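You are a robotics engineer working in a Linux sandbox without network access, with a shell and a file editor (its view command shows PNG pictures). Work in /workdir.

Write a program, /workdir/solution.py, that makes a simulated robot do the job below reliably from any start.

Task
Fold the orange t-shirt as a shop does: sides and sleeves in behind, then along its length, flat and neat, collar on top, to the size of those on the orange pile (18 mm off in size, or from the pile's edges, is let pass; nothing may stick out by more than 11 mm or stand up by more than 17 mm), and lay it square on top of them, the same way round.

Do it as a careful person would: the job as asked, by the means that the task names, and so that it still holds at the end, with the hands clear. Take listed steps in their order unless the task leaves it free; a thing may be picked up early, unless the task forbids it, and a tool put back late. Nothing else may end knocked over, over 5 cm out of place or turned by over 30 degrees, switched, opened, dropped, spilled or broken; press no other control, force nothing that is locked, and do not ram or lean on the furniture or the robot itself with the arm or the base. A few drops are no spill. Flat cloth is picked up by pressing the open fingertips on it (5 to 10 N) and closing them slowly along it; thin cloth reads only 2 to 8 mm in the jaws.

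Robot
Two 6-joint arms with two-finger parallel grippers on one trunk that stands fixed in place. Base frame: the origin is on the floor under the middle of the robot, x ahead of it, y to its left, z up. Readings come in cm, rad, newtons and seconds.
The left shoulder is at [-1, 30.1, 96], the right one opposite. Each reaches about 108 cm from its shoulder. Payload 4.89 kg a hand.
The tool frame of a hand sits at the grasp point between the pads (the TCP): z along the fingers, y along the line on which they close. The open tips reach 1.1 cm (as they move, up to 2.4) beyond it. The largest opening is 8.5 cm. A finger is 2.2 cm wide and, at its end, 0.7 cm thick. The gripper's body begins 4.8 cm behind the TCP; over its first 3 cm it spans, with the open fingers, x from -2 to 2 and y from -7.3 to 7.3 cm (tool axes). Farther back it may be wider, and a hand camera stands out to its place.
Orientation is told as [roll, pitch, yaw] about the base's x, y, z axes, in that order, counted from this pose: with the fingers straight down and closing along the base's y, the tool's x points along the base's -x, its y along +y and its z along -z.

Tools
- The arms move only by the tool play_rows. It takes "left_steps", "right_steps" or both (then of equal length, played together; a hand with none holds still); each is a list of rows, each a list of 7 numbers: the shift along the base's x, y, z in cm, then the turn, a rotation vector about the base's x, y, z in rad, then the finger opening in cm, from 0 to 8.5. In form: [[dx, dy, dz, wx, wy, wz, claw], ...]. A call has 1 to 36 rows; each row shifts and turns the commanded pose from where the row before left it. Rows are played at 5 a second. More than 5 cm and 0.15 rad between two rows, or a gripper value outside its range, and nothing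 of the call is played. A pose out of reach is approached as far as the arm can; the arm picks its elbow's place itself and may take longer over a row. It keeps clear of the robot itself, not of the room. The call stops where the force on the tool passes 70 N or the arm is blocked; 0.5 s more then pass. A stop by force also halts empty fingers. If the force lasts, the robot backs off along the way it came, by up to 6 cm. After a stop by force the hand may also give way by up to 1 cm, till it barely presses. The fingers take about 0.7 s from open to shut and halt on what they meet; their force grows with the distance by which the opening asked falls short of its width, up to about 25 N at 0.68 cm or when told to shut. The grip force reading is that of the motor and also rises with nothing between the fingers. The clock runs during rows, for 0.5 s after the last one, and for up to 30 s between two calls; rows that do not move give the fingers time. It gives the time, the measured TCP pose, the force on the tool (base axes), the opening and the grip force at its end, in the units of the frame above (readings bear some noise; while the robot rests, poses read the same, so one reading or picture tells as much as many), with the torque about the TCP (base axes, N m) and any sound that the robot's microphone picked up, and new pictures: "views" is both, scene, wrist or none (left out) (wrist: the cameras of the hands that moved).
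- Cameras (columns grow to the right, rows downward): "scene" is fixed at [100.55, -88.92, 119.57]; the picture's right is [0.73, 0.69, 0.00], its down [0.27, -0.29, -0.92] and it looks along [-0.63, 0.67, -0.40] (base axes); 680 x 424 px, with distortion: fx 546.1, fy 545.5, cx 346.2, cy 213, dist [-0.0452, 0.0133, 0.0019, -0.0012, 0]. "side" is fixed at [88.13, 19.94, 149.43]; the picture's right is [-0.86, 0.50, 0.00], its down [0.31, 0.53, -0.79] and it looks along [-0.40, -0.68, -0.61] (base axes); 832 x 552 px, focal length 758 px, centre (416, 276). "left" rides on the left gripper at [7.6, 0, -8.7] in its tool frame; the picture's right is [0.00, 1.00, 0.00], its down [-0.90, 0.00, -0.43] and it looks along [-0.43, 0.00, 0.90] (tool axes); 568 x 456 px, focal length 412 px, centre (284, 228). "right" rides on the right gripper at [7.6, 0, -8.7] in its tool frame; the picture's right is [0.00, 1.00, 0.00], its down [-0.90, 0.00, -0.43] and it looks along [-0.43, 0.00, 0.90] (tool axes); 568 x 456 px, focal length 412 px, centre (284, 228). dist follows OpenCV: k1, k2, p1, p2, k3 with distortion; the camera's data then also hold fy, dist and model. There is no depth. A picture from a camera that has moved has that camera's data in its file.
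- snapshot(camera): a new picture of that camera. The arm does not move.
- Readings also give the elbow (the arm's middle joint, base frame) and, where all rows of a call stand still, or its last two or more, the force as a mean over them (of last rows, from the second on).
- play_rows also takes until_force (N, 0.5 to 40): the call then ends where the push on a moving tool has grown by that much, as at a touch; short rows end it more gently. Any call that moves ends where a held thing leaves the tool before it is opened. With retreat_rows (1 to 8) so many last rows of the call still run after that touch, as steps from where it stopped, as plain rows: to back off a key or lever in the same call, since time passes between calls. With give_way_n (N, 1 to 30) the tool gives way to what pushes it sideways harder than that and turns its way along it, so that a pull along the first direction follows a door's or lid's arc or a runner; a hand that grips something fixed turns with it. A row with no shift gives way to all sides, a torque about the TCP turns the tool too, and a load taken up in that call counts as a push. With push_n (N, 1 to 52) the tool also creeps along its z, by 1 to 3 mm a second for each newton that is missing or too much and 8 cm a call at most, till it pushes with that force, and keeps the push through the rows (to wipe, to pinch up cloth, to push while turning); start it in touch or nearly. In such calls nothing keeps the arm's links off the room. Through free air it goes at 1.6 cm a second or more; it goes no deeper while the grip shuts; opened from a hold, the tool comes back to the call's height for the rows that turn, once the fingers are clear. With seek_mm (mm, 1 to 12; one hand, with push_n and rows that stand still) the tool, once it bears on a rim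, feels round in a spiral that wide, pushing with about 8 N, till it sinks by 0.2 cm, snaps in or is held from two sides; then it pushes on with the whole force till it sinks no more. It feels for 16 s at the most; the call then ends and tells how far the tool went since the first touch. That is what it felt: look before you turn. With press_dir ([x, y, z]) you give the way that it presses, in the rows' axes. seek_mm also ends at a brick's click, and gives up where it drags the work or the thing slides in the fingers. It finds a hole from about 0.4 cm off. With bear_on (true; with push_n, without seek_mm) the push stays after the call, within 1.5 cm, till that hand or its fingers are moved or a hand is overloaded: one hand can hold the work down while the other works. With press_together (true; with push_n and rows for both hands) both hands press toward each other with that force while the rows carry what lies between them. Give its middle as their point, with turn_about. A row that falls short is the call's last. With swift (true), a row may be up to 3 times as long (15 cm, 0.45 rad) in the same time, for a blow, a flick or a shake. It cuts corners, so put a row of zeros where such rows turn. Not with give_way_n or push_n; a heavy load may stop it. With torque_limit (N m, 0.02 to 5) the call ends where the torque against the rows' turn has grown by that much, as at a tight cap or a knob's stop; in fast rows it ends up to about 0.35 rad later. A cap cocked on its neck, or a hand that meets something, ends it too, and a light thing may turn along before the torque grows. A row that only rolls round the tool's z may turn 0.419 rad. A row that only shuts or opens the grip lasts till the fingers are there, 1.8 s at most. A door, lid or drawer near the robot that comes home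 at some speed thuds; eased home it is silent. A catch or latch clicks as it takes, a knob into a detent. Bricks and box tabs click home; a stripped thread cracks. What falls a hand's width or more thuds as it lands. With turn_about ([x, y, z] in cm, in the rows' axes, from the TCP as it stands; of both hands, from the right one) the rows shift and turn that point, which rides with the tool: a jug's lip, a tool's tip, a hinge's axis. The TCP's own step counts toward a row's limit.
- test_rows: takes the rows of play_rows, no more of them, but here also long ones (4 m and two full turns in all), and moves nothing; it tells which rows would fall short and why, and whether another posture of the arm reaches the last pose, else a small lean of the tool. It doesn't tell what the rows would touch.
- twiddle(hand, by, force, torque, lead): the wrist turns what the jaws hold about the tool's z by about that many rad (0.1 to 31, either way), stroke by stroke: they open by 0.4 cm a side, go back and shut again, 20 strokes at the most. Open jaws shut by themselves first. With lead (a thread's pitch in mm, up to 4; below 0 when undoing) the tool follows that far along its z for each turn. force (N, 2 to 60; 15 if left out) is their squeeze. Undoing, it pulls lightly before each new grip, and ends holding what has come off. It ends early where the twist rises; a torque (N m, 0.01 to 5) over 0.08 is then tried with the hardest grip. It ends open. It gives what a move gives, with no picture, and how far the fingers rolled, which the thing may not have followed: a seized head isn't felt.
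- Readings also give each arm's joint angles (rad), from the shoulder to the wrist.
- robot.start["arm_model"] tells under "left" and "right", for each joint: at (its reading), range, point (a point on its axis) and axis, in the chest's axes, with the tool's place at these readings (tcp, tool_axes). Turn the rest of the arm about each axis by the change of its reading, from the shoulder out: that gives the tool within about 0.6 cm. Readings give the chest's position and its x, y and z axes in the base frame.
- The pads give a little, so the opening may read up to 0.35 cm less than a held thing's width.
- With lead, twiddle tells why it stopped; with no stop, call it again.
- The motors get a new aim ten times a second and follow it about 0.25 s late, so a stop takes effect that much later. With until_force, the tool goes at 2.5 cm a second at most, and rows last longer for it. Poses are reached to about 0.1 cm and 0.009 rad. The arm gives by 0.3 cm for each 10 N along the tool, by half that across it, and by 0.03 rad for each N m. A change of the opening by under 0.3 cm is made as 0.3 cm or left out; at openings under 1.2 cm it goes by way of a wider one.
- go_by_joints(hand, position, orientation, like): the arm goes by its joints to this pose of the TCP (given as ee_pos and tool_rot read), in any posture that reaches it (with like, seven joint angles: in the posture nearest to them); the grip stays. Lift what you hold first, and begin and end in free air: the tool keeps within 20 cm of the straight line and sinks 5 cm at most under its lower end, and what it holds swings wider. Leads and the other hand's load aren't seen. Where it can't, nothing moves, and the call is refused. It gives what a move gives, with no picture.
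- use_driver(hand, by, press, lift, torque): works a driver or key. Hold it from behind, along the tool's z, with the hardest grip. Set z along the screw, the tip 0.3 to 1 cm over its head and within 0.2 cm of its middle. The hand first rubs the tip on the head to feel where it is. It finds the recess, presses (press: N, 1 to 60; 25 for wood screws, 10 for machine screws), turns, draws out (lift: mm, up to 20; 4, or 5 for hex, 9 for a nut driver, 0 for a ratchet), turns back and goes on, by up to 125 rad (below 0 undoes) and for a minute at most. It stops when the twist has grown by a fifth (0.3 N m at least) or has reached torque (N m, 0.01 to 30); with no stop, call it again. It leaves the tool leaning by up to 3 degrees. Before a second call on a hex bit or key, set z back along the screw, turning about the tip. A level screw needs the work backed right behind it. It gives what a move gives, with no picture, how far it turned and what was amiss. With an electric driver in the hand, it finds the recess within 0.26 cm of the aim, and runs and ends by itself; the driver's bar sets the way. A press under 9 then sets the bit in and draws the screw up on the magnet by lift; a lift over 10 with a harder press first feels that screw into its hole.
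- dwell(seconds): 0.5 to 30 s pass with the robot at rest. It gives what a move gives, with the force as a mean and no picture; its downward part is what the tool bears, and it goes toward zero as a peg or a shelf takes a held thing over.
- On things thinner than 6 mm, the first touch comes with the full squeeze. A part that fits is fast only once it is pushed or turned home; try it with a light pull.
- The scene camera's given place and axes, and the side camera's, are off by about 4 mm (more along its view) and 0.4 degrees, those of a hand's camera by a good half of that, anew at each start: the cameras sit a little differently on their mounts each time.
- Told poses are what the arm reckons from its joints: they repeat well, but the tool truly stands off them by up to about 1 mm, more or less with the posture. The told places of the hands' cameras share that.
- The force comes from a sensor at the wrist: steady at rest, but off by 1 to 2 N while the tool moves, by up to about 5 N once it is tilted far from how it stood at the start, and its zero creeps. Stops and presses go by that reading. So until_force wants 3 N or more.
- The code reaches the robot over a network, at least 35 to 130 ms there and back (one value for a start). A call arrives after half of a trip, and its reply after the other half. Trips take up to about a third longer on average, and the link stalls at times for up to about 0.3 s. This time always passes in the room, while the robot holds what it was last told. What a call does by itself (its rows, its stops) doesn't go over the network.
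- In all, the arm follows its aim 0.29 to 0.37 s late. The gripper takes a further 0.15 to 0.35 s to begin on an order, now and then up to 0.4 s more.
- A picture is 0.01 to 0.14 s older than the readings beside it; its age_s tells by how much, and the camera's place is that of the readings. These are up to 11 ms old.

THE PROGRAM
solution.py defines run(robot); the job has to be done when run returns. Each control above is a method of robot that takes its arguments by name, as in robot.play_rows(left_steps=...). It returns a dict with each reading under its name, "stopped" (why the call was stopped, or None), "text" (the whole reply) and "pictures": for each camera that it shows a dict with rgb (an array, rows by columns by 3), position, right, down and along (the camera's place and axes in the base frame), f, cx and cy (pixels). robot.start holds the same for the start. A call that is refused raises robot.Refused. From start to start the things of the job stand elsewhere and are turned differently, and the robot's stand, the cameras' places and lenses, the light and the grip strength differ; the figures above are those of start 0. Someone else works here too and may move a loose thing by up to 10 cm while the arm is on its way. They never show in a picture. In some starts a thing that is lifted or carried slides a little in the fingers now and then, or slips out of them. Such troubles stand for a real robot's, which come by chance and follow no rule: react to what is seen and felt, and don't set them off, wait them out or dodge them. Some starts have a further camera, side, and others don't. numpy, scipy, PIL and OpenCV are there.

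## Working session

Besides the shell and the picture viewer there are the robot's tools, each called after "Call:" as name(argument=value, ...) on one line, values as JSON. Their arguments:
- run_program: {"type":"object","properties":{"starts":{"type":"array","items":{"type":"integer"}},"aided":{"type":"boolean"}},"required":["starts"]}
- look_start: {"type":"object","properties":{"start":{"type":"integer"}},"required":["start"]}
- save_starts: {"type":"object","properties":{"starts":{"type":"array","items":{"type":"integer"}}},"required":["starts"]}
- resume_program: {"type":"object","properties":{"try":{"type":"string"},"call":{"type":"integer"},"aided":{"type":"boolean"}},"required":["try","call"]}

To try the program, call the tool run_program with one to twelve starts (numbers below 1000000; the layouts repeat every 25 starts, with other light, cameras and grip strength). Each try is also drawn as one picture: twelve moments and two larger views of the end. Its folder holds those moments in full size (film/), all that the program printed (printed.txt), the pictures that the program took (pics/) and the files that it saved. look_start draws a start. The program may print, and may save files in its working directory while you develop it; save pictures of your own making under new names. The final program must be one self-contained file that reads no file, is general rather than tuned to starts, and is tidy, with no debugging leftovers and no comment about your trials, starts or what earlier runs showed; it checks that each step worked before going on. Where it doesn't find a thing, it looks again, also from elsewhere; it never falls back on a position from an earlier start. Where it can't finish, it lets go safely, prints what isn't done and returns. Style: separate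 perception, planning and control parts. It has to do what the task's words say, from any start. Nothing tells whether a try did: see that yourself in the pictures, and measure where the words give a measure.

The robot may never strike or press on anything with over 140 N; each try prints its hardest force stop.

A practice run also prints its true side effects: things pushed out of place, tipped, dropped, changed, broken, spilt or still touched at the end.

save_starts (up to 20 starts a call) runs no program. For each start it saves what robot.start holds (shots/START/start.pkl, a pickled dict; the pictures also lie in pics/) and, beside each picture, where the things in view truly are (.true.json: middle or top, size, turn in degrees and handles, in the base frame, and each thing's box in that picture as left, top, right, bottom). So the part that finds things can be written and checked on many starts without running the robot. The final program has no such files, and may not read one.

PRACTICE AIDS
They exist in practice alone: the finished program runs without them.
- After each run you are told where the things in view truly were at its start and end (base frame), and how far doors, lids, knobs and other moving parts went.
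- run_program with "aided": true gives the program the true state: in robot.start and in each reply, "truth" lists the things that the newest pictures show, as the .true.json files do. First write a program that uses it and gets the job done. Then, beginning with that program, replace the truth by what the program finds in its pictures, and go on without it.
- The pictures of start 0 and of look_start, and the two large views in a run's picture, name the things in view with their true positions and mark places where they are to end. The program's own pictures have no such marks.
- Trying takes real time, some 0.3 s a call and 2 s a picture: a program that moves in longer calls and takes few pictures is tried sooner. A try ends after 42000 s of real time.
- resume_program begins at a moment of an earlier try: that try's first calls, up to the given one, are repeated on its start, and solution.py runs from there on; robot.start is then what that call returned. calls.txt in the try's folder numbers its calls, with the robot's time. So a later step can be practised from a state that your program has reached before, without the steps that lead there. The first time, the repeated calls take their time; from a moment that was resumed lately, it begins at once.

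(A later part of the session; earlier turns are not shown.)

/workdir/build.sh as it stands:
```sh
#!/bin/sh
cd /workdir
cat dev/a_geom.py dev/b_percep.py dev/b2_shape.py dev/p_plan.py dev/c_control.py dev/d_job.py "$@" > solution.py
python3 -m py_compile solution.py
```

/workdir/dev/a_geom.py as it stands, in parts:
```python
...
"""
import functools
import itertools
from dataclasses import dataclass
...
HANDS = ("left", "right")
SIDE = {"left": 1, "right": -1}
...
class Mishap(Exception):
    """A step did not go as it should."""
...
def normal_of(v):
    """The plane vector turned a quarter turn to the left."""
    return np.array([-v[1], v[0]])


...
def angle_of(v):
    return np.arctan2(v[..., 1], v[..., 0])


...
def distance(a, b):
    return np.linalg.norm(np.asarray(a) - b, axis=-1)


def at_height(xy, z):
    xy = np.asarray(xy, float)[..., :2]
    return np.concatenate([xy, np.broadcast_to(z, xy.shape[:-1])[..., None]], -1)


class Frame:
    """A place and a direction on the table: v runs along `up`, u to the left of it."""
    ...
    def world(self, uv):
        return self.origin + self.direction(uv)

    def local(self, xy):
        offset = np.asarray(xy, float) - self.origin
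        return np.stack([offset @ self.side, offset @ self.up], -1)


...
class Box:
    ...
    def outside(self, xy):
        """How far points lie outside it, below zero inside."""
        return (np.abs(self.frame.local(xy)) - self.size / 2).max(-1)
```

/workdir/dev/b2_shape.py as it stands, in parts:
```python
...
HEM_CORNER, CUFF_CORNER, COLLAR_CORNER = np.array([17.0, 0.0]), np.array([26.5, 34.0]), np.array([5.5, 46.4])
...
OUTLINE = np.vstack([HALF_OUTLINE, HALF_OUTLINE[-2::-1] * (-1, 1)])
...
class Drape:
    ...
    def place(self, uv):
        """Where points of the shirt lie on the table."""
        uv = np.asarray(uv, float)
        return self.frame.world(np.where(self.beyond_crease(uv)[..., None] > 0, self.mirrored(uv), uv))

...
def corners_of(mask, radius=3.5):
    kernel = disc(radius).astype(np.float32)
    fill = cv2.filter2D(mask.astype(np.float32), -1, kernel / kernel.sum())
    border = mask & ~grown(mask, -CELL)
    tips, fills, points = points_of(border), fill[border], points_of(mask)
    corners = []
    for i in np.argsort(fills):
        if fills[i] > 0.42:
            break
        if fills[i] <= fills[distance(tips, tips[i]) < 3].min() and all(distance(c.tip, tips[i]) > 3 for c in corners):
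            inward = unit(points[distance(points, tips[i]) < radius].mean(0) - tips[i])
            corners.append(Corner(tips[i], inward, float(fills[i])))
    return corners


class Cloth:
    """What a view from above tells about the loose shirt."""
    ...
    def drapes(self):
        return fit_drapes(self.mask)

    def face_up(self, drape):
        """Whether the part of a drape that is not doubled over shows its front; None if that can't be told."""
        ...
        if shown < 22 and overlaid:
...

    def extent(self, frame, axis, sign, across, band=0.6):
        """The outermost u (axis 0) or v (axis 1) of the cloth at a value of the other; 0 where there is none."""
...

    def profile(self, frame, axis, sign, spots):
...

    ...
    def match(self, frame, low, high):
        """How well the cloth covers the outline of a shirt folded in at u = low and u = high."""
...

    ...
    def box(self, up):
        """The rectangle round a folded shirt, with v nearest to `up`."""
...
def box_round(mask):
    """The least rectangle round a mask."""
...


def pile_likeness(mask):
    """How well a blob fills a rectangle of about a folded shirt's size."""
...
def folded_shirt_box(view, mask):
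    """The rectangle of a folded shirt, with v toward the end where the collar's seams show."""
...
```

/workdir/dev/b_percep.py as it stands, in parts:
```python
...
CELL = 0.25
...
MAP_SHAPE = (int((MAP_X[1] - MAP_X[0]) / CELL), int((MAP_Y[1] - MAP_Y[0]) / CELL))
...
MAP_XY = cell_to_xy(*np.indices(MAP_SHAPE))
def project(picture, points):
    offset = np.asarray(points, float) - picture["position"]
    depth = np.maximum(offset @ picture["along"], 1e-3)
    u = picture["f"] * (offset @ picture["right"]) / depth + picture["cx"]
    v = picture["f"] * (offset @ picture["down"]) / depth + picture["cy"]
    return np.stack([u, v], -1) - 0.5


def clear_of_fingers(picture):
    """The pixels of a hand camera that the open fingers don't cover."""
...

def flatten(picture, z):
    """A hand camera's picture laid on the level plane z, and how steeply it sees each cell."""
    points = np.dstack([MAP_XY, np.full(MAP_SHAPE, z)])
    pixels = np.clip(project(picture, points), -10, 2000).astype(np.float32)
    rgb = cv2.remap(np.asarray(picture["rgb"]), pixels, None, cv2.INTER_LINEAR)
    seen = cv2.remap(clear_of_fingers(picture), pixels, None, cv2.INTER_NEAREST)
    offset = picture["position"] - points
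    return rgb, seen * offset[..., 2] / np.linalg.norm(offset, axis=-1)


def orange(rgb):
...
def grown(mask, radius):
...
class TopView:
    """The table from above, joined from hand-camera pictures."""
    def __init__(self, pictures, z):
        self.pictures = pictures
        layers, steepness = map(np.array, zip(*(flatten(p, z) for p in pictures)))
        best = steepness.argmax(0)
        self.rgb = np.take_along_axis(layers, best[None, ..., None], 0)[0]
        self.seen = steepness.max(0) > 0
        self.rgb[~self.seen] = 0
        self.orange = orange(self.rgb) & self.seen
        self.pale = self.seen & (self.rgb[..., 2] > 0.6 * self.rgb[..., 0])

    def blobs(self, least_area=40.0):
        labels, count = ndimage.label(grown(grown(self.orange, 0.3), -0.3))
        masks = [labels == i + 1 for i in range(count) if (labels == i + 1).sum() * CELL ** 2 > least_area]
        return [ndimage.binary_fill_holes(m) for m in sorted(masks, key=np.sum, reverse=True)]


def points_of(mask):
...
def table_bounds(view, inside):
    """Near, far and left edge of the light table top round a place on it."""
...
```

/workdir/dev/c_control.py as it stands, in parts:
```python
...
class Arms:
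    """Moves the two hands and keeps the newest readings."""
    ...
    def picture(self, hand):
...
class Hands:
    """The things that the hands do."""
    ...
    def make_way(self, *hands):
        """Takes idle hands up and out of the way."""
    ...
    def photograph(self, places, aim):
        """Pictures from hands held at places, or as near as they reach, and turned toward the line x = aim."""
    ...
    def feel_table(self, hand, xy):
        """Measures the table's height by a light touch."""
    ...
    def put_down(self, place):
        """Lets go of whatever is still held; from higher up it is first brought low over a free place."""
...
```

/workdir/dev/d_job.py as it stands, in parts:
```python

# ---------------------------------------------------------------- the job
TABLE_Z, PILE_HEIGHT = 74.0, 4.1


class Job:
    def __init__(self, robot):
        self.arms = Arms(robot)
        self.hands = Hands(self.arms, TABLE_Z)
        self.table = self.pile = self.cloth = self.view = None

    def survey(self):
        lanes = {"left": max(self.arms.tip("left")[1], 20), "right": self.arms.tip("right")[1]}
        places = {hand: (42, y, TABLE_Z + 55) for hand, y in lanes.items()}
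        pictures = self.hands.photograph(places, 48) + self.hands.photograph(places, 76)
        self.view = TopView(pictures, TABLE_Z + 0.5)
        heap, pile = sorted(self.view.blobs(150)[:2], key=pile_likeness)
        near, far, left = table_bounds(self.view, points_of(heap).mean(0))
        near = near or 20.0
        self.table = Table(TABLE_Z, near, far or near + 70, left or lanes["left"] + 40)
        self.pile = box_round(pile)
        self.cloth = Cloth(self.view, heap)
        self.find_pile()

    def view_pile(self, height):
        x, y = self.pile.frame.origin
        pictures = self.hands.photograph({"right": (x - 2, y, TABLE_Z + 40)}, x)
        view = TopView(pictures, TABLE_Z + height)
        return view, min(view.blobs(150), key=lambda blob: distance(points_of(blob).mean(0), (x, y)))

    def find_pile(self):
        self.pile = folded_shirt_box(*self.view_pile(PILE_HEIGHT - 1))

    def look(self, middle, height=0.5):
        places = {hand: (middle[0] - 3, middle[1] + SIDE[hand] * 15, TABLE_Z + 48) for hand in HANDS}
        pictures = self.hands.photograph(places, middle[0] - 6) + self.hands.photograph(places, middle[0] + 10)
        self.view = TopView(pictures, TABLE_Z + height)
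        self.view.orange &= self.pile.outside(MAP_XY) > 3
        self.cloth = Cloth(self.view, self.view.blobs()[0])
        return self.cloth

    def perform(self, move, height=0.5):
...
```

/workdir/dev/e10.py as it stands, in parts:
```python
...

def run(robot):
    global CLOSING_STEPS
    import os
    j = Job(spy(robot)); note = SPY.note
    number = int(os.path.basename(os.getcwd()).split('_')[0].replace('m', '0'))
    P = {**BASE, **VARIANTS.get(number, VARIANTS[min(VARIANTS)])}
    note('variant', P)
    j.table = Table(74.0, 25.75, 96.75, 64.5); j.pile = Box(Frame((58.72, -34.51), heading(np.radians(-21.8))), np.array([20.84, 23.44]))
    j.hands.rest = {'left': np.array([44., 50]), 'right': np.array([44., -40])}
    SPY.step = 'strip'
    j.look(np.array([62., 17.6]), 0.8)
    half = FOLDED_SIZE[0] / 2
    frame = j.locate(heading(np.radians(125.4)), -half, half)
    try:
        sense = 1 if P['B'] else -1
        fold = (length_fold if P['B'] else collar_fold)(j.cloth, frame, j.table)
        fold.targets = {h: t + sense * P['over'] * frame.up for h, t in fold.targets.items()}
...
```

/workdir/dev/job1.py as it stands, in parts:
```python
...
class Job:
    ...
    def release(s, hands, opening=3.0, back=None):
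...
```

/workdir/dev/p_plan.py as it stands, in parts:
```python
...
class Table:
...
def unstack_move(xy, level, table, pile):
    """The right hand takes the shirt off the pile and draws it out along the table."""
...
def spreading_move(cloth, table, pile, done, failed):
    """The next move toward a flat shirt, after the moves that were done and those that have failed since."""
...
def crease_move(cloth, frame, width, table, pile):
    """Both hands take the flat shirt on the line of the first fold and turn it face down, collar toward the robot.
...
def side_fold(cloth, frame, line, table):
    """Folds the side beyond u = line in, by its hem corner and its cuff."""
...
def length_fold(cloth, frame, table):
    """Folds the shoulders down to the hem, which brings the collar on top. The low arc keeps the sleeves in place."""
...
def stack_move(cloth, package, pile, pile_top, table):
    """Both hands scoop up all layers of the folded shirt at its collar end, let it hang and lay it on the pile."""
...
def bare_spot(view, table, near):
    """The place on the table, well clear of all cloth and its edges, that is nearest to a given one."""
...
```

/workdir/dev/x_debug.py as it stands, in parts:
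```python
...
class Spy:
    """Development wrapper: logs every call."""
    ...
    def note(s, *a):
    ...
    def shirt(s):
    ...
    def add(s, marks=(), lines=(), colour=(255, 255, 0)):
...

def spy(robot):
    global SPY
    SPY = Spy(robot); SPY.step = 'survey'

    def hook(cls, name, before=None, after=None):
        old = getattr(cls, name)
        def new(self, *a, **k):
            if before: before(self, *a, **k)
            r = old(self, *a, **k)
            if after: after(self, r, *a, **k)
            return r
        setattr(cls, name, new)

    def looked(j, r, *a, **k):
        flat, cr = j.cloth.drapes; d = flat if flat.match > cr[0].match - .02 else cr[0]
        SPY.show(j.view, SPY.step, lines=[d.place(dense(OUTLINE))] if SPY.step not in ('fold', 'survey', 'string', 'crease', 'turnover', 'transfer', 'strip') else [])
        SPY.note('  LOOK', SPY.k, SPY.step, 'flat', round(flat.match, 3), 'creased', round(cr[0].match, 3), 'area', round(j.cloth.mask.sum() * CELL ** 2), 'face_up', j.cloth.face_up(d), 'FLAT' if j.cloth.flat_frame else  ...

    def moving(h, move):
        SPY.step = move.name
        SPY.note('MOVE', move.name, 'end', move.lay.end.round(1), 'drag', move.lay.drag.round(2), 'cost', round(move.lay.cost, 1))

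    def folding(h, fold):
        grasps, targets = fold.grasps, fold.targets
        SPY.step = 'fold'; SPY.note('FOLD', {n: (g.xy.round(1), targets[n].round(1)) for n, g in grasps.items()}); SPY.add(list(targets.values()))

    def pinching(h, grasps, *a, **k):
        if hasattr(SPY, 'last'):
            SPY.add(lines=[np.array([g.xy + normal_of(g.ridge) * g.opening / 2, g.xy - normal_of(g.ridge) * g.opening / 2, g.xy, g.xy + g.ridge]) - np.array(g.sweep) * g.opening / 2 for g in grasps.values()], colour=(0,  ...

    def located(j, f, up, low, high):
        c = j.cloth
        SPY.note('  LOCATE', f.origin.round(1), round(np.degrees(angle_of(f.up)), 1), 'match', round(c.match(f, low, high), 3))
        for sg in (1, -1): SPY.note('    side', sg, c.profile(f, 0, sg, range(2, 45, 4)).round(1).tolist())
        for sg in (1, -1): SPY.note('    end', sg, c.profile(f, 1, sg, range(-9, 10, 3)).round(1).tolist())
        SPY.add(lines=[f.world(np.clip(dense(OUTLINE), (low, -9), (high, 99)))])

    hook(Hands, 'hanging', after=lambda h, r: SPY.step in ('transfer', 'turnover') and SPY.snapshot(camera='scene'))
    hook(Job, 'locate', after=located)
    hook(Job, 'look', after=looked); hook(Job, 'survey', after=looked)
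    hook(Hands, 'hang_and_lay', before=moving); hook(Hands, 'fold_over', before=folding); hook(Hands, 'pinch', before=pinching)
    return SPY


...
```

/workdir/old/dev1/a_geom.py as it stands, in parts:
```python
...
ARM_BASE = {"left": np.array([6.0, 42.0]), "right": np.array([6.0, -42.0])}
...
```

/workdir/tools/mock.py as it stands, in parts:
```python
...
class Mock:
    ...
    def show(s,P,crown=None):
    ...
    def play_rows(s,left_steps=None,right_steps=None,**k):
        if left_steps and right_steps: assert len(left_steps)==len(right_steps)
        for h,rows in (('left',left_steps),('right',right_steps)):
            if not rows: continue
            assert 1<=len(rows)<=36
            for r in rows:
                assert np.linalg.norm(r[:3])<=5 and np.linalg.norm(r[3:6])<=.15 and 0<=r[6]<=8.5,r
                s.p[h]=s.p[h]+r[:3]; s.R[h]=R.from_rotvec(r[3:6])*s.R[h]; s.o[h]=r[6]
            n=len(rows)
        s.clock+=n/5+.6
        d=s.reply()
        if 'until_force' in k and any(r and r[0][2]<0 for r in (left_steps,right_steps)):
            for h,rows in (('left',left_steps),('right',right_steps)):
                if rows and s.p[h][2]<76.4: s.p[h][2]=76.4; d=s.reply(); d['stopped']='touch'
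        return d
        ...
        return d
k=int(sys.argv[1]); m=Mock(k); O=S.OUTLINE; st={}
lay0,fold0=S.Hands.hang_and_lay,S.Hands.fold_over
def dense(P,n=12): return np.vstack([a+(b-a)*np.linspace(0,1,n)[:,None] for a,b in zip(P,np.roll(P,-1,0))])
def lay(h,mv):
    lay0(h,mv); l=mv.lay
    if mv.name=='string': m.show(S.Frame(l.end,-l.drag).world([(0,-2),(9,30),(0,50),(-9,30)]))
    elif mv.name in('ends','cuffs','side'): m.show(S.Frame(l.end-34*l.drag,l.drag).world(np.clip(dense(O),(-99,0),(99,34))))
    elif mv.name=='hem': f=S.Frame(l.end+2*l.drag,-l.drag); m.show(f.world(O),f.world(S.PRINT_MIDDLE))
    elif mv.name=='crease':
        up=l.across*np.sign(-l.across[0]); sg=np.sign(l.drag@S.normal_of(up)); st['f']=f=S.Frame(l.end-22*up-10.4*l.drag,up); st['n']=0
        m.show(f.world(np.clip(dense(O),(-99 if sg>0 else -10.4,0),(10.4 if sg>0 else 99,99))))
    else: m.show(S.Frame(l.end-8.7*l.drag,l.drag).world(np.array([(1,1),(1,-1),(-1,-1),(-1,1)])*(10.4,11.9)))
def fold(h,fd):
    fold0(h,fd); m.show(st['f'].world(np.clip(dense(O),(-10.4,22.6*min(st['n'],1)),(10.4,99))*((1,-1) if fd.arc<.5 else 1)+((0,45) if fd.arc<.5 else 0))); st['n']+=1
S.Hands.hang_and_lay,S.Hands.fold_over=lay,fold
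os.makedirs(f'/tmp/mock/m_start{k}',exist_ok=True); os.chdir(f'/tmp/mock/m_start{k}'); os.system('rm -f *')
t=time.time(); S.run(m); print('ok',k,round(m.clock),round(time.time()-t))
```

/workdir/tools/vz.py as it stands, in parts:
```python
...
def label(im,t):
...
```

```bash
cd /workdir && python3 - <<'E'
b=open('dev/b_percep.py').read()
b=b.replace('''def flatten(picture, z):
    """A hand camera's picture laid on the level plane z, and how steeply it sees each cell."""
    points = np.dstack([MAP_XY, np.full(MAP_SHAPE, z)])
    pixels = np.clip(project(picture, points), -10, 2000).astype(np.float32)
    rgb = cv2.remap(np.asarray(picture["rgb"]), pixels, None, cv2.INTER_LINEAR)
''','''def flatten(picture, z):
    """A hand camera's picture laid on the level plane z, and how steeply it sees each cell."""
    points = at_height(MAP_XY, z)
    pixels = project(picture, points)
    rgb = cv2.remap(np.asarray(picture["rgb"]), pixels, None, cv2.INTER_LINEAR)
''')
b=b.replace("    return np.stack([u, v], -1) - 0.5\n","    return np.clip(np.stack([u, v], -1) - 0.5, -10, 2000).astype(np.float32)\n")
b=b.replace("        self.pictures = pictures\n","")
b=b.replace('''    def blobs(self, least_area=40.0):
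        labels, count = ndimage.label(grown(grown(self.orange, 0.3), -0.3))
        masks = [labels == i + 1 for i in range(count) if (labels == i + 1).sum() * CELL ** 2 > least_area]
        return [ndimage.binary_fill_holes(m) for m in sorted(masks, key=np.sum, reverse=True)]
''','''    def blobs(self, without=False, least_area=120.0):
        """The patches of orange cloth, largest first."""
        labels, _ = ndimage.label(grown(grown(self.orange > without, 0.3), -0.3))
        areas = np.bincount(labels.ravel()) * CELL ** 2
        return [ndimage.binary_fill_holes(labels == i) for i in np.argsort(-areas) if i and areas[i] > least_area]

    def shows_all_of(self, mask):
        return self.seen[grown(mask, 0.75)].all()

    def misses(self, box):
        """Whether bare table shows where a box of cloth should be."""
        bare = self.seen & ~ndimage.binary_fill_holes(self.orange | ~self.seen)
        return (bare & (box.outside(MAP_XY) < -3)).sum() * CELL ** 2 > 25
''')
b+='''

def weave_of(picture):
    """The fine pattern in a hand camera's picture."""
    grey = np.log(np.asarray(picture["rgb"], np.float32)[..., :2].sum(2) + 10)
    return (cv2.GaussianBlur(grey, (0, 0), 0.5) - cv2.GaussianBlur(grey, (0, 0), 3)) * clear_of_fingers(picture)


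class Relief:
    """The heights of the orange cloth round a frame's origin, found by matching its weave between pictures."""
    STEP, REACH = 0.125, 18.0

    def __init__(self, pictures, frame, lowest, highest):
        axis = np.arange(-self.REACH, self.REACH, self.STEP)
        self.uv = np.stack(np.meshgrid(axis, axis, indexing="ij"), -1)
        self.xy, self.pictures = frame.world(self.uv), pictures
        levels, weaves = np.arange(lowest, highest, 0.1), [weave_of(p) for p in pictures]
        agreement = np.array([self.agreement(weaves, z) for z in levels])
        self.z = ndimage.median_filter(levels[agreement.argmax(0)], 5)
        inside = [cv2.erode(orange(np.asarray(p["rgb"])).astype(np.uint8), np.ones((5, 5), np.uint8)) | 1 - clear_of_fingers(p)
                  for p in pictures]
        self.known = (agreement.max(0) > 0.3) & np.all(self.laid(inside, self.z), 0)

    def laid(self, images, z):
        return [cv2.remap(image, project(p, at_height(self.xy, z)), None, cv2.INTER_LINEAR) for image, p in zip(images, self.pictures)]

    def agreement(self, weaves, z):
        """How well the pictures agree about each cell if it lies at the level z: 1 is fully."""
        def blur(image, radius):
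            return cv2.GaussianBlur(image, (0, 0), radius / self.STEP) + 1e-7

        layers = [layer / np.sqrt(blur(layer ** 2, 0.4) + 1e-6) for layer in self.laid(weaves, z)]
        return (blur(sum(layers) ** 2, 0.6) / blur(sum(layer ** 2 for layer in layers), 0.6) - 1) / (len(layers) - 1)

    def heights(self, half_size):
        """The known heights within a rectangle round the origin."""
        heights = self.z[self.known & (np.abs(self.uv) < half_size).all(-1)]
        if len(heights) * self.STEP ** 2 < 20:
            raise Mishap("the cloth's height can't be seen")
        return heights

    def top(self):
        """The level of the cloth's top."""
        return np.median(self.heights(9))

    def hump(self):
        """How far the highest place stands above the top's level."""
        return np.percentile(self.heights(self.REACH), 99.8) - self.top()
'''
open('dev/b_percep.py','w').write(b)

s=open('dev/b2_shape.py').read()
s=s.replace("        if fills[i] > 0.42:\n","        if fills[i] > 0.42 and corners:\n")
s+='''

# Flaws are told by name as multiples of what is let pass.
def long_flaws(cloth, frame, low, high):
    """The flaws of a shirt that should be folded in at u = low and u = high (or infinity)."""
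    flaws = {"the outline is wrong": (1 - cloth.match(frame, low, high)) / 0.15,
             "the hem is crooked": np.abs(cloth.profile(frame, 1, -1, np.arange(-8, 9, 2))).max() / 1.3}
    for u, name in ((low, "right"), (high, "left")):
        if np.isfinite(u):
            flaws[f"the {name} fold is crooked"] = np.abs(cloth.profile(frame, 0, np.sign(u), np.arange(3, 43, 3)) - u).max() / 1.3
        else:
            edge = np.abs(cloth.profile(frame, 0, np.sign(u), np.arange(3, 23, 3)))
            flaws[f"the {name} side is uneven"] = np.abs(edge - HEM_CORNER[0]).max() / 2.5
    return flaws


def print_flaw(cloth):
    return {"the front isn't on top": 8 / max(len(cloth.print_points) * CELL ** 2, 1)}


def package_flaws(cloth, package, size, strip_length):
    """The flaws of the folded shirt on the table."""
    sides = [sign * cloth.profile(package.frame, 0, sign, np.arange(-9, 10, 2)) for sign in (1, -1)]
    return {"the size is wrong": np.abs(package.size - size).max() / 1.6,
            "the shoulders miss the hem": (2 * package.size[1] - strip_length + 1.1) / 2.6,
            "a side is crooked": np.abs(np.array(sides) - package.size[0] / 2).max() / 1.1, **print_flaw(cloth)}


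def stack_flaws(cloth, relief, pile, pile_top):
    """The flaws of the shirt on the pile."""
    bare = np.mean(relief.heights(pile.size / 2 - 1.4) < pile_top + 0.4)
    return {"it sticks out": pile.outside(cloth.points).max() / 1.6, "it leaves the pile bare": bare / 0.06,
            "it stands up": relief.hump() / 1.6, **print_flaw(cloth)}
'''
open('dev/b2_shape.py','w').write(s)

open('dev/d_job.py','w').write('''

# ---------------------------------------------------------------- the job
ATTEMPTS, SPREADING_MOVES = 6, 14


class Job:
    """Looks, plans and acts in turn, and checks what each step has brought."""

    def __init__(self, robot):
        self.arms = Arms(robot)
        self.hands = Hands(self.arms)
        self.table = self.pile = self.pile_top = self.cloth = None
        self.leeway, self.on_pile = 1.0, False

    def demand(self, flaws):
        worst = max(flaws, key=flaws.get)
        if flaws[worst] > self.leeway:
            raise Mishap(worst)

    def overview(self, shift=0.0):
        z = self.hands.table_z
        places = {hand: (42, y + shift, z + 55) for hand, y in self.hands.lanes.items()}
        return TopView(self.hands.photograph(places, 48) + self.hands.photograph(places, 76), z + 0.5)

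    def survey(self):
        """Finds the table, the pile and the heaped shirt."""
        for shift in (0, 8, -8):
            view = self.overview(shift)
            blobs = sorted(view.blobs()[:2], key=pile_likeness)
            if len(blobs) == 2 and pile_likeness(blobs[1]) > 0.75:
                break
        else:
            raise Mishap("the shirt and the pile can't be made out")
        heap = points_of(blobs[0]).mean(0)
        near, far, left = table_bounds(view, heap)
        near = near or points_of(view.seen)[:, 0].min() + 8
        self.table = Table(self.hands.table_z, near, far or near + 70, left or self.hands.lanes["left"] + 40)
        self.hands.feel_table("left", bare_spot(view, self.table, ARM_BASE["left"] + (45, -15)))
        self.table.z = self.hands.table_z
        self.pile = box_round(blobs[1])
        self.pile_top = self.relief(self.pile.frame, self.table.z).top()
        self.find_pile()
        self.look(heap)

    def relief(self, frame, lowest):
        x, y = frame.origin
        places = [(x - 4, y + 10), (x - 13, y + 3), (x - 4, y - 6)]
        pictures = [self.hands.photograph({"right": at_height(place, self.table.z + 40)}, x - 6)[0] for place in places]
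        return Relief(pictures, frame, lowest - 1, lowest + 9)

    def view_pile(self, z):
        """The view from above the pile and the cloth that is nearest to its place."""
        x, y = middle = self.pile.frame.origin
        view = TopView(self.hands.photograph({"right": (x - 2, y, self.table.z + 40)}, x), z)
        blobs = view.blobs()
        if not blobs:
            raise Mishap("the pile is out of sight")
        return view, min(blobs, key=lambda blob: distance(points_of(blob), middle).min())

    def find_pile(self):
        """Measures the pile anew; returns whether it was seen clear of other cloth."""
        for _ in range(3):
            view, blob = self.view_pile(self.pile_top - 1)
            if pile_likeness(blob) < 0.85:
                return False
            before, self.pile = self.pile, folded_shirt_box(view, blob)
            if distance(before.frame.origin, self.pile.frame.origin) < 3:
                break
        return True

    def look(self, middle, height=0.5):
        """Takes the loose shirt in from above."""
        z = self.table.z
        for _ in range(3):
            places = {hand: (middle[0] - 3, middle[1] + SIDE[hand] * 15, z + 48) for hand in HANDS}
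            view = TopView(self.hands.photograph(places, middle[0] - 6) + self.hands.photograph(places, middle[0] + 10), z + height)
            if view.misses(self.pile):
                self.hands.make_way("left")
                self.find_pile()
            pile = self.pile.outside(MAP_XY) < 3
            blobs = view.blobs(pile) or self.overview().blobs(pile)
            if not blobs:
                raise Mishap("the shirt is out of sight")
            self.cloth = Cloth(view, blobs[0])
            if view.shows_all_of(blobs[0]):
                return
            middle = self.cloth.middle

    def perform(self, move, height=0.5):
        self.hands.perform(move)
        self.look(move.outcome, height)

    def free_place(self):
        return np.array([self.table.near + 22, self.pile.frame.origin[1] + 48])

    def spread(self):
        """Takes the shirt up and lays it down again till it lies flat, face up."""
        done, failed = [], []
        for _ in range(SPREADING_MOVES):
            if self.cloth.flat_frame and self.cloth.face_up(self.cloth.drapes[0]):
                return
            move = spreading_move(self.cloth, self.table, self.pile, done, failed)
            try:
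                self.perform(move)
                done, failed = [*done, move], []
            except Mishap as mishap:
                done, failed = done if isinstance(mishap, EmptyPinch) else [], [*failed, move]
                self.hands.put_down(self.free_place())
                self.look(self.cloth.middle)
        raise Mishap("the shirt would not lie flat")

    def locate(self, up, low, high):
        """The frame of the shirt, which must be neatly folded in at u = low and u = high."""
        frame = self.cloth.locate(up, low, high)
        self.demand(long_flaws(self.cloth, frame, low, high))
        return frame

    def fold_sides(self):
        """Folds both sides and sleeves in behind, which leaves the shirt face down. Returns its frame."""
        half = self.pile.size[0] / 2 - 0.2
        move, up = crease_move(self.cloth, self.cloth.flat_frame, 2 * half, self.table, self.pile)
        self.perform(move, 0.7)
        folded = np.sign(move.release.way @ normal_of(up))
        frame = self.locate(up, *sorted((folded * half, -folded * np.inf)))
        self.perform(side_fold(self.cloth, frame, -folded * half, self.table), 0.8)
        return self.locate(frame.up, -half, half)

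    def fold_length(self, strip):
        """Folds the shirt along its length. Returns its box."""
        length = self.cloth.extent(strip, 1, 1, 0, 8)
        self.perform(length_fold(self.cloth, strip, self.table), 1.2)
        package = self.cloth.box(-strip.up)
        self.demand(package_flaws(self.cloth, package, self.pile.size, length))
        self.hands.make_way("left")
        self.demand({"it stands up": self.relief(package.frame, self.table.z).hump() / 1.6})
        return package

    def stack(self, package):
        """Lays the folded shirt on the pile and inspects it there."""
        if not self.find_pile():
            raise Mishap("the pile can't be measured")
        self.on_pile = True
        self.hands.perform(stack_move(self.cloth, package, self.pile, self.pile_top, self.table))
        self.hands.make_way("left")
        relief = self.relief(self.pile.frame, self.pile_top - 3)
        self.demand(stack_flaws(Cloth(*self.view_pile(self.pile_top + 0.5)), relief, self.pile, self.pile_top))

    def start_over(self):
        """Gets the shirt back on the table and finds it."""
        self.hands.put_down(self.free_place())
        if self.on_pile:
            self.hands.make_way("left")
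            relief = self.relief(self.pile.frame, self.pile_top - 3)
            spot = relief.spot_above(self.pile_top + 0.6)
            if spot is not None:
                self.hands.perform(unstack_move(spot[:2], spot[2] - 1.5 - self.table.z, self.table, self.pile))
            self.on_pile = False
        self.look(self.free_place())

    def do(self):
        """Returns what is not done, or None."""
        undone = None
        for attempt in range(ATTEMPTS):
            self.leeway = 1 + 0.12 * attempt
            try:
                if self.cloth:
                    self.start_over()
                else:
                    self.survey()
                self.spread()
                self.stack(self.fold_length(self.fold_sides()))
                return None
            except Mishap as mishap:
                undone = str(mishap)
                print(f"Attempt {attempt + 1} fell short: {undone}.")
        return undone

    def finish(self):
        """Leaves the hands empty and clear."""
        with contextlib.suppress(Mishap):
            if self.cloth:
                self.hands.put_down(self.free_place())
            self.hands.make_way(*HANDS)


def run(robot):
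    job = Job(robot)
    undone = job.do()
    job.finish()
    print(f"The shirt is not folded on the pile as asked: {undone}." if undone else "The shirt lies folded on the pile.")
''')
b=open('dev/b_percep.py').read()
b+='''
    def spot_above(self, level):
        """The place (x, y, z) deepest inside the cloth that lies above a level; None if there is hardly any."""
        raised = self.known & (self.z > level)
        share = cv2.GaussianBlur(raised.astype(np.float32), (0, 0), 3 / self.STEP) * raised
        cell = np.unravel_index(share.argmax(), share.shape)
        return at_height(self.xy[cell], self.z[cell]) if share[cell] > 0.25 else None
'''
open('dev/b_percep.py','w').write(b)
a=open('dev/a_geom.py').read().replace("import functools\n","import contextlib\nimport functools\n")
open('dev/a_geom.py','w').write(a)

x=open('dev/x_debug.py').read()
x=x[:x.index('def spy(robot):')]+'''def spy(robot):
    global SPY
    SPY = Spy(robot); SPY.step = 'survey'; SPY.piles = None; SPY.view = None

    def hook(cls, name, before=None, after=None):
        old = getattr(cls, name)
        def new(self, *a, **k):
            if before: before(self, *a, **k)
            r = old(self, *a, **k)
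            if after: after(self, r, *a, **k)
            return r
        setattr(cls, name, new)

    def viewed(v, *a, **k):
        SPY.view = v
        piles = [(t['centre'][:2], t['yaw']) for t in SPY.truth or [] if t['name'].startswith('folded')]
        if piles and piles != SPY.piles: SPY.note('  TRUEPILE', piles); SPY.piles = piles

    def looked(j, r, *a, **k):
        spreading = SPY.step in ('ends', 'cuffs', 'side', 'hem')
        if spreading:
            flat, cr = j.cloth.drapes; d = flat if flat.match > cr[0].match - .02 else cr[0]
        SPY.show(SPY.view, SPY.step.replace(' ', ''), lines=[d.place(dense(OUTLINE))] if spreading else [])
        SPY.note('  LOOK', SPY.k, SPY.step, 'area', round(j.cloth.mask.sum() * CELL ** 2), *(('flat', round(flat.match, 3), 'creased', round(cr[0].match, 3), 'face_up', j.cloth.face_up(d), 'FLAT' if j.cloth.flat_frame else '') if spreading else ()))

    def moving(h, move):
        SPY.step = move.name
        SPY.note('MOVE', move.name, {n: (g.xy.round(1).tolist(), move.lay[n][-1][0].round(1).tolist()) for n, g in move.grasps.items()}, 'way', np.round(move.release.way, 2), 'slack', round(move.slack, 1))
        if hasattr(SPY, 'last'):
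            SPY.add(lines=[np.array([g.xy + normal_of(g.ridge) * g.opening / 2, g.xy - normal_of(g.ridge) * g.opening / 2, g.xy, g.xy + g.ridge]) - np.array(g.sweep) * g.opening / 2 for g in move.grasps.values()], colour=(0, 255, 0))

    def locating(j, up, low, high):
        c = j.cloth; f = c.locate(up, low, high)
        SPY.note('  LOCATE', f.origin.round(1), round(np.degrees(angle_of(f.up)), 1), 'match', round(c.match(f, low, high), 3))
        for sg in (1, -1): SPY.note('    side', sg, c.profile(f, 0, sg, range(2, 45, 4)).round(1).tolist())
        for sg in (1, -1): SPY.note('    end', sg, c.profile(f, 1, sg, range(-9, 10, 3)).round(1).tolist())
        SPY.add(lines=[f.world(np.clip(dense(OUTLINE), (low, -9), (high, 99)))])

    def relieved(j, r, frame, lowest):
        SPY.rk = SPY.__dict__.get('rk', 0) + 1
        paint = cv2.applyColorMap(np.clip((r.z - r.top() + 2.5) / 4.5 * 255, 0, 255).astype(np.uint8), cv2.COLORMAP_TURBO) * r.known[..., None]
        rgb = r.laid([np.asarray(p['rgb']) for p in r.pictures], np.where(r.known, r.z, r.top() - 1))[1][..., ::-1]
        cv2.imwrite(f'relief{SPY.rk:02d}_{SPY.step.replace(" ", "")}.png', np.hstack([a.swapaxes(0, 1)[::-1, ::-1] for a in (rgb, paint)]))
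        SPY.note('  RELIEF', SPY.rk, 'top', round(r.top(), 2), 'hump', round(r.hump(), 2), 'known', round(r.known.sum() * r.STEP ** 2), 'true top', (SPY.shirt() or {}).get('top_z'))

    def piled(j, r, z):
        if SPY.step == 'stack':
            pile = j.pile
            SPY.show(r[0], 'placed', lines=[pile.frame.world(np.array([(1, 1), (1, -1), (-1, -1), (-1, 1), (1, 1)]) * pile.size / 2)])
            report_box(Cloth(*r), pile)
            t = SPY.shirt()
            if t: SPY.note('  TRUE corners in pile frame', pile.frame.local(np.array(t['corners'])[:, :2]).round(1).tolist(), 'neck', pile.frame.local(t['neck'][:2]).round(1), t['neck'][2], 'top', t['top_z'])

    def failing(h, place):
        import sys
        SPY.note('PUTDOWN', sys.exc_info()[1])

    hook(TopView, '__init__', after=viewed)
    hook(Job, 'locate', before=locating); hook(Job, 'look', after=looked); hook(Job, 'relief', after=relieved); hook(Job, 'view_pile', after=piled)
    hook(Job, 'demand', before=lambda j, flaws: SPY.note('  DEMAND', j.leeway, {k: round(float(v), 2) for k, v in flaws.items()}))
    hook(Job, 'find_pile', after=lambda j, r: SPY.note('  PILE', r, j.pile.frame.origin.round(1), round(np.degrees(angle_of(j.pile.frame.up)) - 90, 1), j.pile.size.round(1), 'top', round(j.pile_top, 2), j.table))
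    hook(Cloth, 'box', after=lambda c, b, up: report_box(c, b))
    hook(Hands, 'perform', before=moving); hook(Hands, 'put_down', before=failing)
    return SPY


def report_box(c, b):
    f = b.frame
    SPY.note('  BOX', f.origin.round(1), round(np.degrees(angle_of(f.up)), 1), b.size.round(1))
    for sg in (1, -1): SPY.note('    side', sg, c.profile(f, 0, sg, range(-10, 11, 2)).round(1).tolist())
    for sg in (1, -1): SPY.note('    end', sg, c.profile(f, 1, sg, range(-9, 10, 3)).round(1).tolist())


plain_run = run
'''
open('dev/x_debug.py','w').write(x)
open('dev/f_survey.py','w').write('''

def run(robot):
    j = Job(spy(robot))
    try: j.survey()
    except Mishap as m: print('MISHAP', m)
    j.finish()
    print(*[l for l in open('log.txt') if 'PILE' in l or 'RELIEF' in l or 'LOOK' in l], sep='')
''')
open('dev/f_full.py','w').write('''

ATTEMPTS = 2


def run(robot):
    plain_run(spy(robot))
''')
m=open('tools/mock.py').read()
m=m[:m.index("k=int(sys.argv[1])")]+'''k=int(sys.argv[1]); m=Mock(k); O=S.OUTLINE; st={}
def dense(P,n=12): return np.vstack([a+(b-a)*np.linspace(0,1,n)[:,None] for a,b in zip(P,np.roll(P,-1,0))])
SQ=np.array([(1,1),(1,-1),(-1,-1),(-1,1)])
p0=S.Hands.perform
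def perform(h,mv):
    p0(h,mv); end=np.mean([r[-1][0][:2] for r in mv.lay.values()],0); drag=np.array(mv.release.way)
    if mv.name=='string': m.show(S.Frame(end,-drag).world([(0,-2),(9,30),(0,50),(-9,30)]))
    elif mv.name in('ends','cuffs','side'): m.show(S.Frame(end-34*drag,drag).world(np.clip(dense(O),(-99,0),(99,34))))
    elif mv.name=='hem': f=S.Frame(end+2*drag,-drag); m.show(f.world(O),f.world(S.PRINT_MIDDLE))
    elif mv.name=='crease':
        a=S.normal_of(drag); up=a*np.sign(-a[0]); sg=np.sign(drag@S.normal_of(up)); st['f']=f=S.Frame(end-22*up-10.2*drag,up)
        m.show(f.world(np.clip(dense(O),(-99 if sg>0 else -10.2,0),(10.2 if sg>0 else 99,99))))
    elif mv.name=='side fold': m.show(st['f'].world(np.clip(dense(O),(-10.2,0),(10.2,99))))
    elif mv.name=='length fold': m.show(st['f'].world(SQ*(10.4,11.6)+(0,11.6)),st['f'].world((0,18)))
    else: m.show(S.Frame(end-7*drag,drag).world(SQ*(10.4,11.9)),end-12*drag)
S.Hands.perform=perform
r0=S.Relief.__init__
def rinit(r,pics,frame,lo,hi):
    r0(r,pics,frame,lo,lo+.3); r.z=np.full(r.z.shape,78.1 if lo<73.9 else 80.3); r.known=(np.abs(r.uv)<10).all(-1)
S.Relief.__init__=rinit
os.makedirs(f'/tmp/mock/m_start{k}',exist_ok=True); os.chdir(f'/tmp/mock/m_start{k}'); os.system('rm -f *')
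t=time.time(); S.run(m); print('ok',k,round(m.clock),round(time.time()-t))
'''
m=m.replace("if rows and s.p[h][2]<76.4: s.p[h][2]=76.4;","if rows and s.p[h][2]<76.3: s.p[h][2]=76.3;")
open('tools/mock.py','w').write(m)
E
./build.sh dev/x_debug.py dev/f_full.py && python3 tools/mock.py 1 && grep -vE "^#" /tmp/mock/m_start1/log.txt | cut -c1-220
```

```text
Attempt 1 fell short: the front isn't on top.
Attempt 2 fell short: the front isn't on top.
The shirt is not folded on the pile as asked: the front isn't on top.
ok 1 337 8
  RELIEF 1 top 78.1 hump 0.0 known 395 true top None
  PILE True [ 59.  -34.4] -112.1 [20.7 23.6] top 78.1 Table(z=np.float64(73.98987566744748), near=np.float64(25.5), far=np.float64(98.0), left=np.float64(65.75))
  LOOK 1 survey area 220
MOVE string {'left': ([68.9, 1.6], [63.0, -1.4, 75.3])} way [ 0. -1.] slack 0.0
  LOOK 2 string area 481
MOVE ends {'left': ([63.0, 46.6], [35.5, 31.4, 75.3]), 'right': ([63.0, -1.4], [35.5, -16.1, 75.3])} way [-1.  0.] slack 8.5
  LOOK 3 ends area 1254 flat 0.775 creased 0.994 face_up None 
MOVE hem {'left': ([67.5, 23.1], [83.3, 16.0, 75.3]), 'right': ([67.5, -8.1], [72.7, -12.8, 75.3])} way [ 0.94 -0.34] slack 0.8
  LOOK 4 hem area 1658 flat 0.987 creased 0.987 face_up True FLAT
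MOVE crease {'left': ([36.8, 5.6], [63.0, 40.0, 75.3]), 'right': ([75.1, -8.4], [83.0, 5.2, 75.3])} way [0.87 0.5 ] slack 2.5
  LOOK 5 crease area 1299
  LOCATE [75.4 -1.5] 120.0 match 0.988
    side 1 [17.1, 17.2, 17.1, 16.9, 16.9, 16.8, 19.8, 23.4, 26.4, 21.8, 15.7]
    side -1 [-10.1, -10.1, -10.1, -10.1, -10.1, -10.1, -10.1, -10.1, -10.2, -10.1, -10.1]
    end 1 [44.5, 46.6, 46.1, 45.4, 46.1, 46.5, 44.6]
    end -1 [-0.0, -0.0, -0.0, 0.0, 0.1, -0.0, -0.1]
  DEMAND 1.0 {'the outline is wrong': 0.08, 'the hem is crooked': 0.08, 'the right fold is crooked': 0.05, 'the left side is uneven': 0.08}
MOVE side fold {'left': ([38.1, 15.9], [61.3, 29.3, 75.5]), 'right': ([61.4, -7.6], [70.0, -2.7, 75.5])} way [0.87 0.5 ] slack 0.0
  LOOK 6 side fold area 942
  LOCATE [75.1 -1.6] 119.8 match 0.977
    side 1 [10.2, 10.3, 10.3, 10.3, 10.3, 10.3, 10.3, 10.2, 10.3, 10.3, 10.3]
    side -1 [-10.3, -10.3, -10.3, -10.3, -10.3, -10.3, -10.3, -10.3, -10.3, -10.3, -10.2]
    end 1 [44.6, 46.2, 46.1, 45.4, 46.0, 46.5, 44.5]
    end -1 [-0.1, -0.1, -0.1, 0.0, -0.0, -0.1, -0.2]
  DEMAND 1.0 {'the outline is wrong': 0.15, 'the hem is crooked': 0.15, 'the right fold is crooked': 0.22, 'the left fold is crooked': 0.18}
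MOVE length fold {'left': ([61.5, 38.8], [80.6, 5.4, 76.2]), 'right': ([47.1, 30.3], [66.0, -2.8, 76.2])} way [ 0.5  -0.87] slack 0.0
  LOOK 7 length fold area 425
  BOX [69.3  8.5] -59.6 [21.  23.5]
    side 1 [10.5, 10.5, 10.5, 10.5, 10.5, 10.5, 10.5, 10.5, 10.5, 10.5, 10.3]
    side -1 [-10.2, -10.3, -10.5, -10.5, -10.5, -10.5, -10.5, -10.5, -10.5, -10.5, -10.5]
    end 1 [11.7, 11.7, 11.7, 11.6, 11.7, 11.6, 11.6]
    end -1 [-11.7, -11.7, -11.6, -11.6, -11.6, -11.6, -11.7]
  DEMAND 1.0 {'the size is wrong': 0.22, 'the shoulders miss the hem': 0.6, 'a side is crooked': 0.19, "the front isn't on top": 8.0}
PUTDOWN None
  LOOK 8 length fold area 426
MOVE string {'left': ([65.6, 18.2], [63.0, -1.4, 75.3])} way [ 0. -1.] slack 0.0
  LOOK 9 string area 481
MOVE ends {'left': ([63.0, 46.6], [35.5, 31.4, 75.3]), 'right': ([63.0, -1.4], [35.5, -16.1, 75.3])} way [-1.  0.] slack 8.5
  LOOK 10 ends area 1254 flat 0.775 creased 0.994 face_up None 
MOVE hem {'left': ([67.5, 23.1], [83.3, 16.0, 75.3]), 'right': ([67.5, -8.1], [72.7, -12.8, 75.3])} way [ 0.94 -0.34] slack 0.8
  LOOK 11 hem area 1658 flat 0.987 creased 0.987 face_up True FLAT
MOVE crease {'left': ([36.8, 5.6], [63.0, 40.0, 75.3]), 'right': ([75.1, -8.4], [83.0, 5.2, 75.3])} way [0.87 0.5 ] slack 2.5
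  LOOK 12 crease area 1299
  LOCATE [75.4 -1.5] 120.0 match 0.988
    side 1 [17.1, 17.2, 17.1, 16.9, 16.9, 16.8, 19.8, 23.4, 26.4, 21.8, 15.7]
    side -1 [-10.1, -10.1, -10.1, -10.1, -10.1, -10.1, -10.1, -10.1, -10.2, -10.1, -10.1]
    end 1 [44.5, 46.6, 46.1, 45.4, 46.1, 46.5, 44.6]
    end -1 [-0.0, -0.0, -0.0, 0.0, 0.1, -0.0, -0.1]
  DEMAND 1.12 {'the outline is wrong': 0.08, 'the hem is crooked': 0.08, 'the right fold is crooked': 0.05, 'the left side is uneven': 0.08}
MOVE side fold {'left': ([38.1, 15.9], [61.3, 29.3, 75.5]), 'right': ([61.4, -7.6], [70.0, -2.7, 75.5])} way [0.87 0.5 ] slack 0.0
  LOOK 13 side fold area 942
  LOCATE [75.1 -1.6] 119.8 match 0.977
    side 1 [10.2, 10.3, 10.3, 10.3, 10.3, 10.3, 10.3, 10.2, 10.3, 10.3, 10.3]
    side -1 [-10.3, -10.3, -10.3, -10.3, -10.3, -10.3, -10.3, -10.3, -10.3, -10.3, -10.2]
    end 1 [44.6, 46.2, 46.1, 45.4, 46.0, 46.5, 44.5]
    end -1 [-0.1, -0.1, -0.1, 0.0, -0.0, -0.1, -0.2]
  DEMAND 1.12 {'the outline is wrong': 0.15, 'the hem is crooked': 0.15, 'the right fold is crooked': 0.22, 'the left fold is crooked': 0.18}
MOVE length fold {'left': ([61.5, 38.8], [80.6, 5.4, 76.2]), 'right': ([47.1, 30.3], [66.0, -2.8, 76.2])} way [ 0.5  -0.87] slack 0.0
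  LOOK 14 length fold area 425
  BOX [69.3  8.5] -59.6 [21.  23.5]
    side 1 [10.5, 10.5, 10.5, 10.5, 10.5, 10.5, 10.5, 10.5, 10.5, 10.5, 10.3]
    side -1 [-10.2, -10.3, -10.5, -10.5, -10.5, -10.5, -10.5, -10.5, -10.5, -10.5, -10.5]
    end 1 [11.7, 11.7, 11.7, 11.6, 11.7, 11.6, 11.6]
    end -1 [-11.7, -11.7, -11.6, -11.6, -11.6, -11.6, -11.7]
  DEMAND 1.12 {'the size is wrong': 0.22, 'the shoulders miss the hem': 0.6, 'a side is crooked': 0.19, "the front isn't on top": 8.0}
PUTDOWN None
```

```bash
cd /workdir && python3 tools/tops.py 'top*fold,top*placed' 6 300 runs/020_start26 runs/021_start26 runs/022_start26 && grep -E -A5 "BOX" runs/02[0-2]_start26/log.txt | cut -c1-170; cat tools/cmp.py | head -20
```

```text
runs/020_start26/log.txt:  BOX [69.   7.7] -54.4 [21.6 23.3]
runs/020_start26/log.txt-    side 1 [11.1, 11.0, 10.9, 10.8, 10.7, 10.8, 10.8, 10.9, 10.9, 11.0, 10.8]
runs/020_start26/log.txt-    side -1 [-10.5, -10.6, -10.7, -10.7, -10.8, -10.8, -10.9, -10.8, -10.8, -10.7, -10.8]
runs/020_start26/log.txt-    end 1 [11.1, 11.3, 11.4, 11.4, 11.5, 11.6, 11.8]
runs/020_start26/log.txt-    end -1 [-11.6, -11.6, -10.4, -6.0, -7.0, -11.6, -11.6]
runs/020_start26/log.txt-  in package: neck [ 0.6 10.6] own [[4.1, 10.1], [-5.0, 10.8], [0.7, 1.4], [-4.1, 1.7]] centre in strip [ 0.2 11.5]
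--
runs/020_start26/log.txt:  BOX [ 58.7 -34.5] -21.8 [20.8 23.4]
runs/020_start26/log.txt-    side 1 [11.0, 10.9, 10.8, 10.8, 10.8, 10.9, 10.9, 11.0, 11.3, 11.5, 11.6]
runs/020_start26/log.txt-    side -1 [-10.7, -10.5, -10.5, -10.6, -10.6, -10.7, -10.7, -10.7, -10.6, -10.4, -10.2]
runs/020_start26/log.txt-    end 1 [11.3, 11.4, 10.8, 10.7, 11.1, 12.3, 11.4]
runs/020_start26/log.txt-    end -1 [-11.4, -11.5, -10.8, -10.9, -10.9, -11.7, -11.7]
runs/020_start26/log.txt-  true corners in pile frame [[-10.5, -10.9], [-10.3, 10.8], [11.0, 11.8], [10.9, -11.2]] neck [ 0.9 10.7] 79.2 top 82.1
--
runs/021_start26/log.txt:  BOX [69.4  7.1] -54.9 [21.5 23.9]
runs/021_start26/log.txt-    side 1 [11.0, 10.8, 10.8, 10.7, 10.7, 10.7, 10.7, 10.8, 10.8, 10.8, 10.7]
runs/021_start26/log.txt-    side -1 [-10.6, -10.6, -10.7, -10.7, -10.7, -10.8, -10.7, -10.8, -10.7, -10.6, -10.7]
runs/021_start26/log.txt-    end 1 [10.5, 11.2, 10.6, 10.7, 10.9, 12.0, 11.1]
runs/021_start26/log.txt-    end -1 [-11.9, -11.9, -10.3, -5.5, -7.2, -11.7, -11.8]
runs/021_start26/log.txt-  in package: neck [ 0.8 10.5] own [[4.1, 9.4], [-5.0, 10.1], [3.4, 0.8], [-4.4, 2.4]] centre in strip [ 0.2 10.8]
--
runs/021_start26/log.txt:  BOX [ 58.7 -34.5] -21.8 [20.8 23.4]
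runs/021_start26/log.txt-    side 1 [10.7, 10.5, 10.4, 10.4, 10.5, 10.6, 10.7, 10.9, 11.3, 11.8, 10.9]
runs/021_start26/log.txt-    side -1 [-11.2, -10.8, -10.7, -10.7, -10.7, -10.8, -10.8, -10.8, -10.7, -10.3, -10.3]
runs/021_start26/log.txt-    end 1 [10.4, 10.9, 10.8, 10.6, 10.9, 11.4, 10.4]
runs/021_start26/log.txt-    end -1 [-12.1, -12.4, -11.2, -11.3, -11.4, -12.6, -12.6]
runs/021_start26/log.txt-  true corners in pile frame [[-11.1, -11.6], [-10.3, 10.3], [11.0, 10.1], [10.5, -12.0]] neck [ 1.1 10.2] 79.0 top 81.3
--
runs/022_start26/log.txt:  BOX [68.8  7.9] -54.3 [21.7 23.5]
runs/022_start26/log.txt-    side 1 [11.1, 11.0, 10.8, 10.8, 10.8, 10.8, 10.8, 10.9, 10.9, 10.8, 10.6]
runs/022_start26/log.txt-    side -1 [-10.4, -10.7, -10.7, -10.8, -10.9, -10.9, -10.9, -10.8, -10.9, -10.9, -10.8]
runs/022_start26/log.txt-    end 1 [11.3, 11.4, 11.5, 11.6, 11.6, 11.7, 11.8]
runs/022_start26/log.txt-    end -1 [-11.5, -11.6, -6.8, -6.1, -7.6, -11.7, -11.7]
runs/022_start26/log.txt-  in package: neck [ 0.5 10.2] own [[4.1, 10.3], [-5.1, 11.0], [-3.3, -0.5], [-3.7, 1.1]] centre in strip [ 0.2 11.8]
--
runs/022_start26/log.txt:  BOX [ 58.7 -34.5] -21.8 [20.8 23.4]
runs/022_start26/log.txt-    side 1 [11.3, 11.2, 11.1, 11.1, 11.2, 11.2, 11.3, 11.3, 11.5, 11.7, 11.1]
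runs/022_start26/log.txt-    side -1 [-10.2, -10.3, -10.4, -10.5, -10.6, -10.7, -10.7, -10.7, -10.6, -10.3, -10.1]
runs/022_start26/log.txt-    end 1 [10.5, 10.9, 10.8, 10.6, 11.0, 11.3, 10.9]
runs/022_start26/log.txt-    end -1 [-12.0, -12.1, -11.5, -11.7, -11.7, -12.0, -12.3]
runs/022_start26/log.txt-  true corners in pile frame [[-10.2, -11.6], [-10.1, 9.7], [10.8, 11.1], [11.1, -11.8]] neck [ 1.3 10.1] 79.6 top 82.8
import sys,glob; sys.path.insert(0,'tools')
from vz import *
def crop(im,cx,cy,h):
    im=np.pad(im,((400,400),(400,400),(0,0))); cx,cy=int(cx)+400,int(cy)+400
    return (255*(cv2.resize(im[cy-h:cy+h,cx-h:cx+h],(310,310),interpolation=cv2.INTER_CUBIC)/255.)**.75).astype(np.uint8)
def blob(im,which):
    r,g=im[...,0].astype(int),im[...,1].astype(int); m=(r-g>0.25*(r+g))&(r>40)
    n,lab,st,ce=cv2.connectedComponentsWithStats(cv2.morphologyEx(m.astype(np.uint8),cv2.MORPH_CLOSE,np.ones((7,7)))); ok=[i for i in range(1,n) if st[i,4]>600]
    if not ok: return None
    i=min(ok,key=lambda i:ce[i,0]) if which=='left' else max(ok,key=lambda i:st[i,4]); return st[i,0]+st[i,2]//2,st[i,1]+st[i,3]//2,int(max(st[i,2],st[i,3])*.58)
ims=[]
for d in sys.argv[1:]:
    tag=d.rstrip('/').split('/')[-1].replace('_start','/'); row=[]
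    for pat in ('raw*fold.png','peek*hang_scene.jpg','peek*Topen_scene.jpg','peek*done_scene.jpg','top*placed.png'):
        fs=sorted(glob.glob(d+'/'+pat))[-1:]
        b=None
        if fs: im=cv2.imread(fs[0])[...,::-1]; b=blob(im,'left' if 'raw' in pat else 'big')
        row.append(label(crop(im,b[0],b[1],72 if 'peek' not in pat else b[2]),tag+' '+pat.split('*')[1][:5]) if b else np.zeros((310,310,3),np.uint8))
    ims+=row
save('view/m.jpg',tile(ims,5))
```

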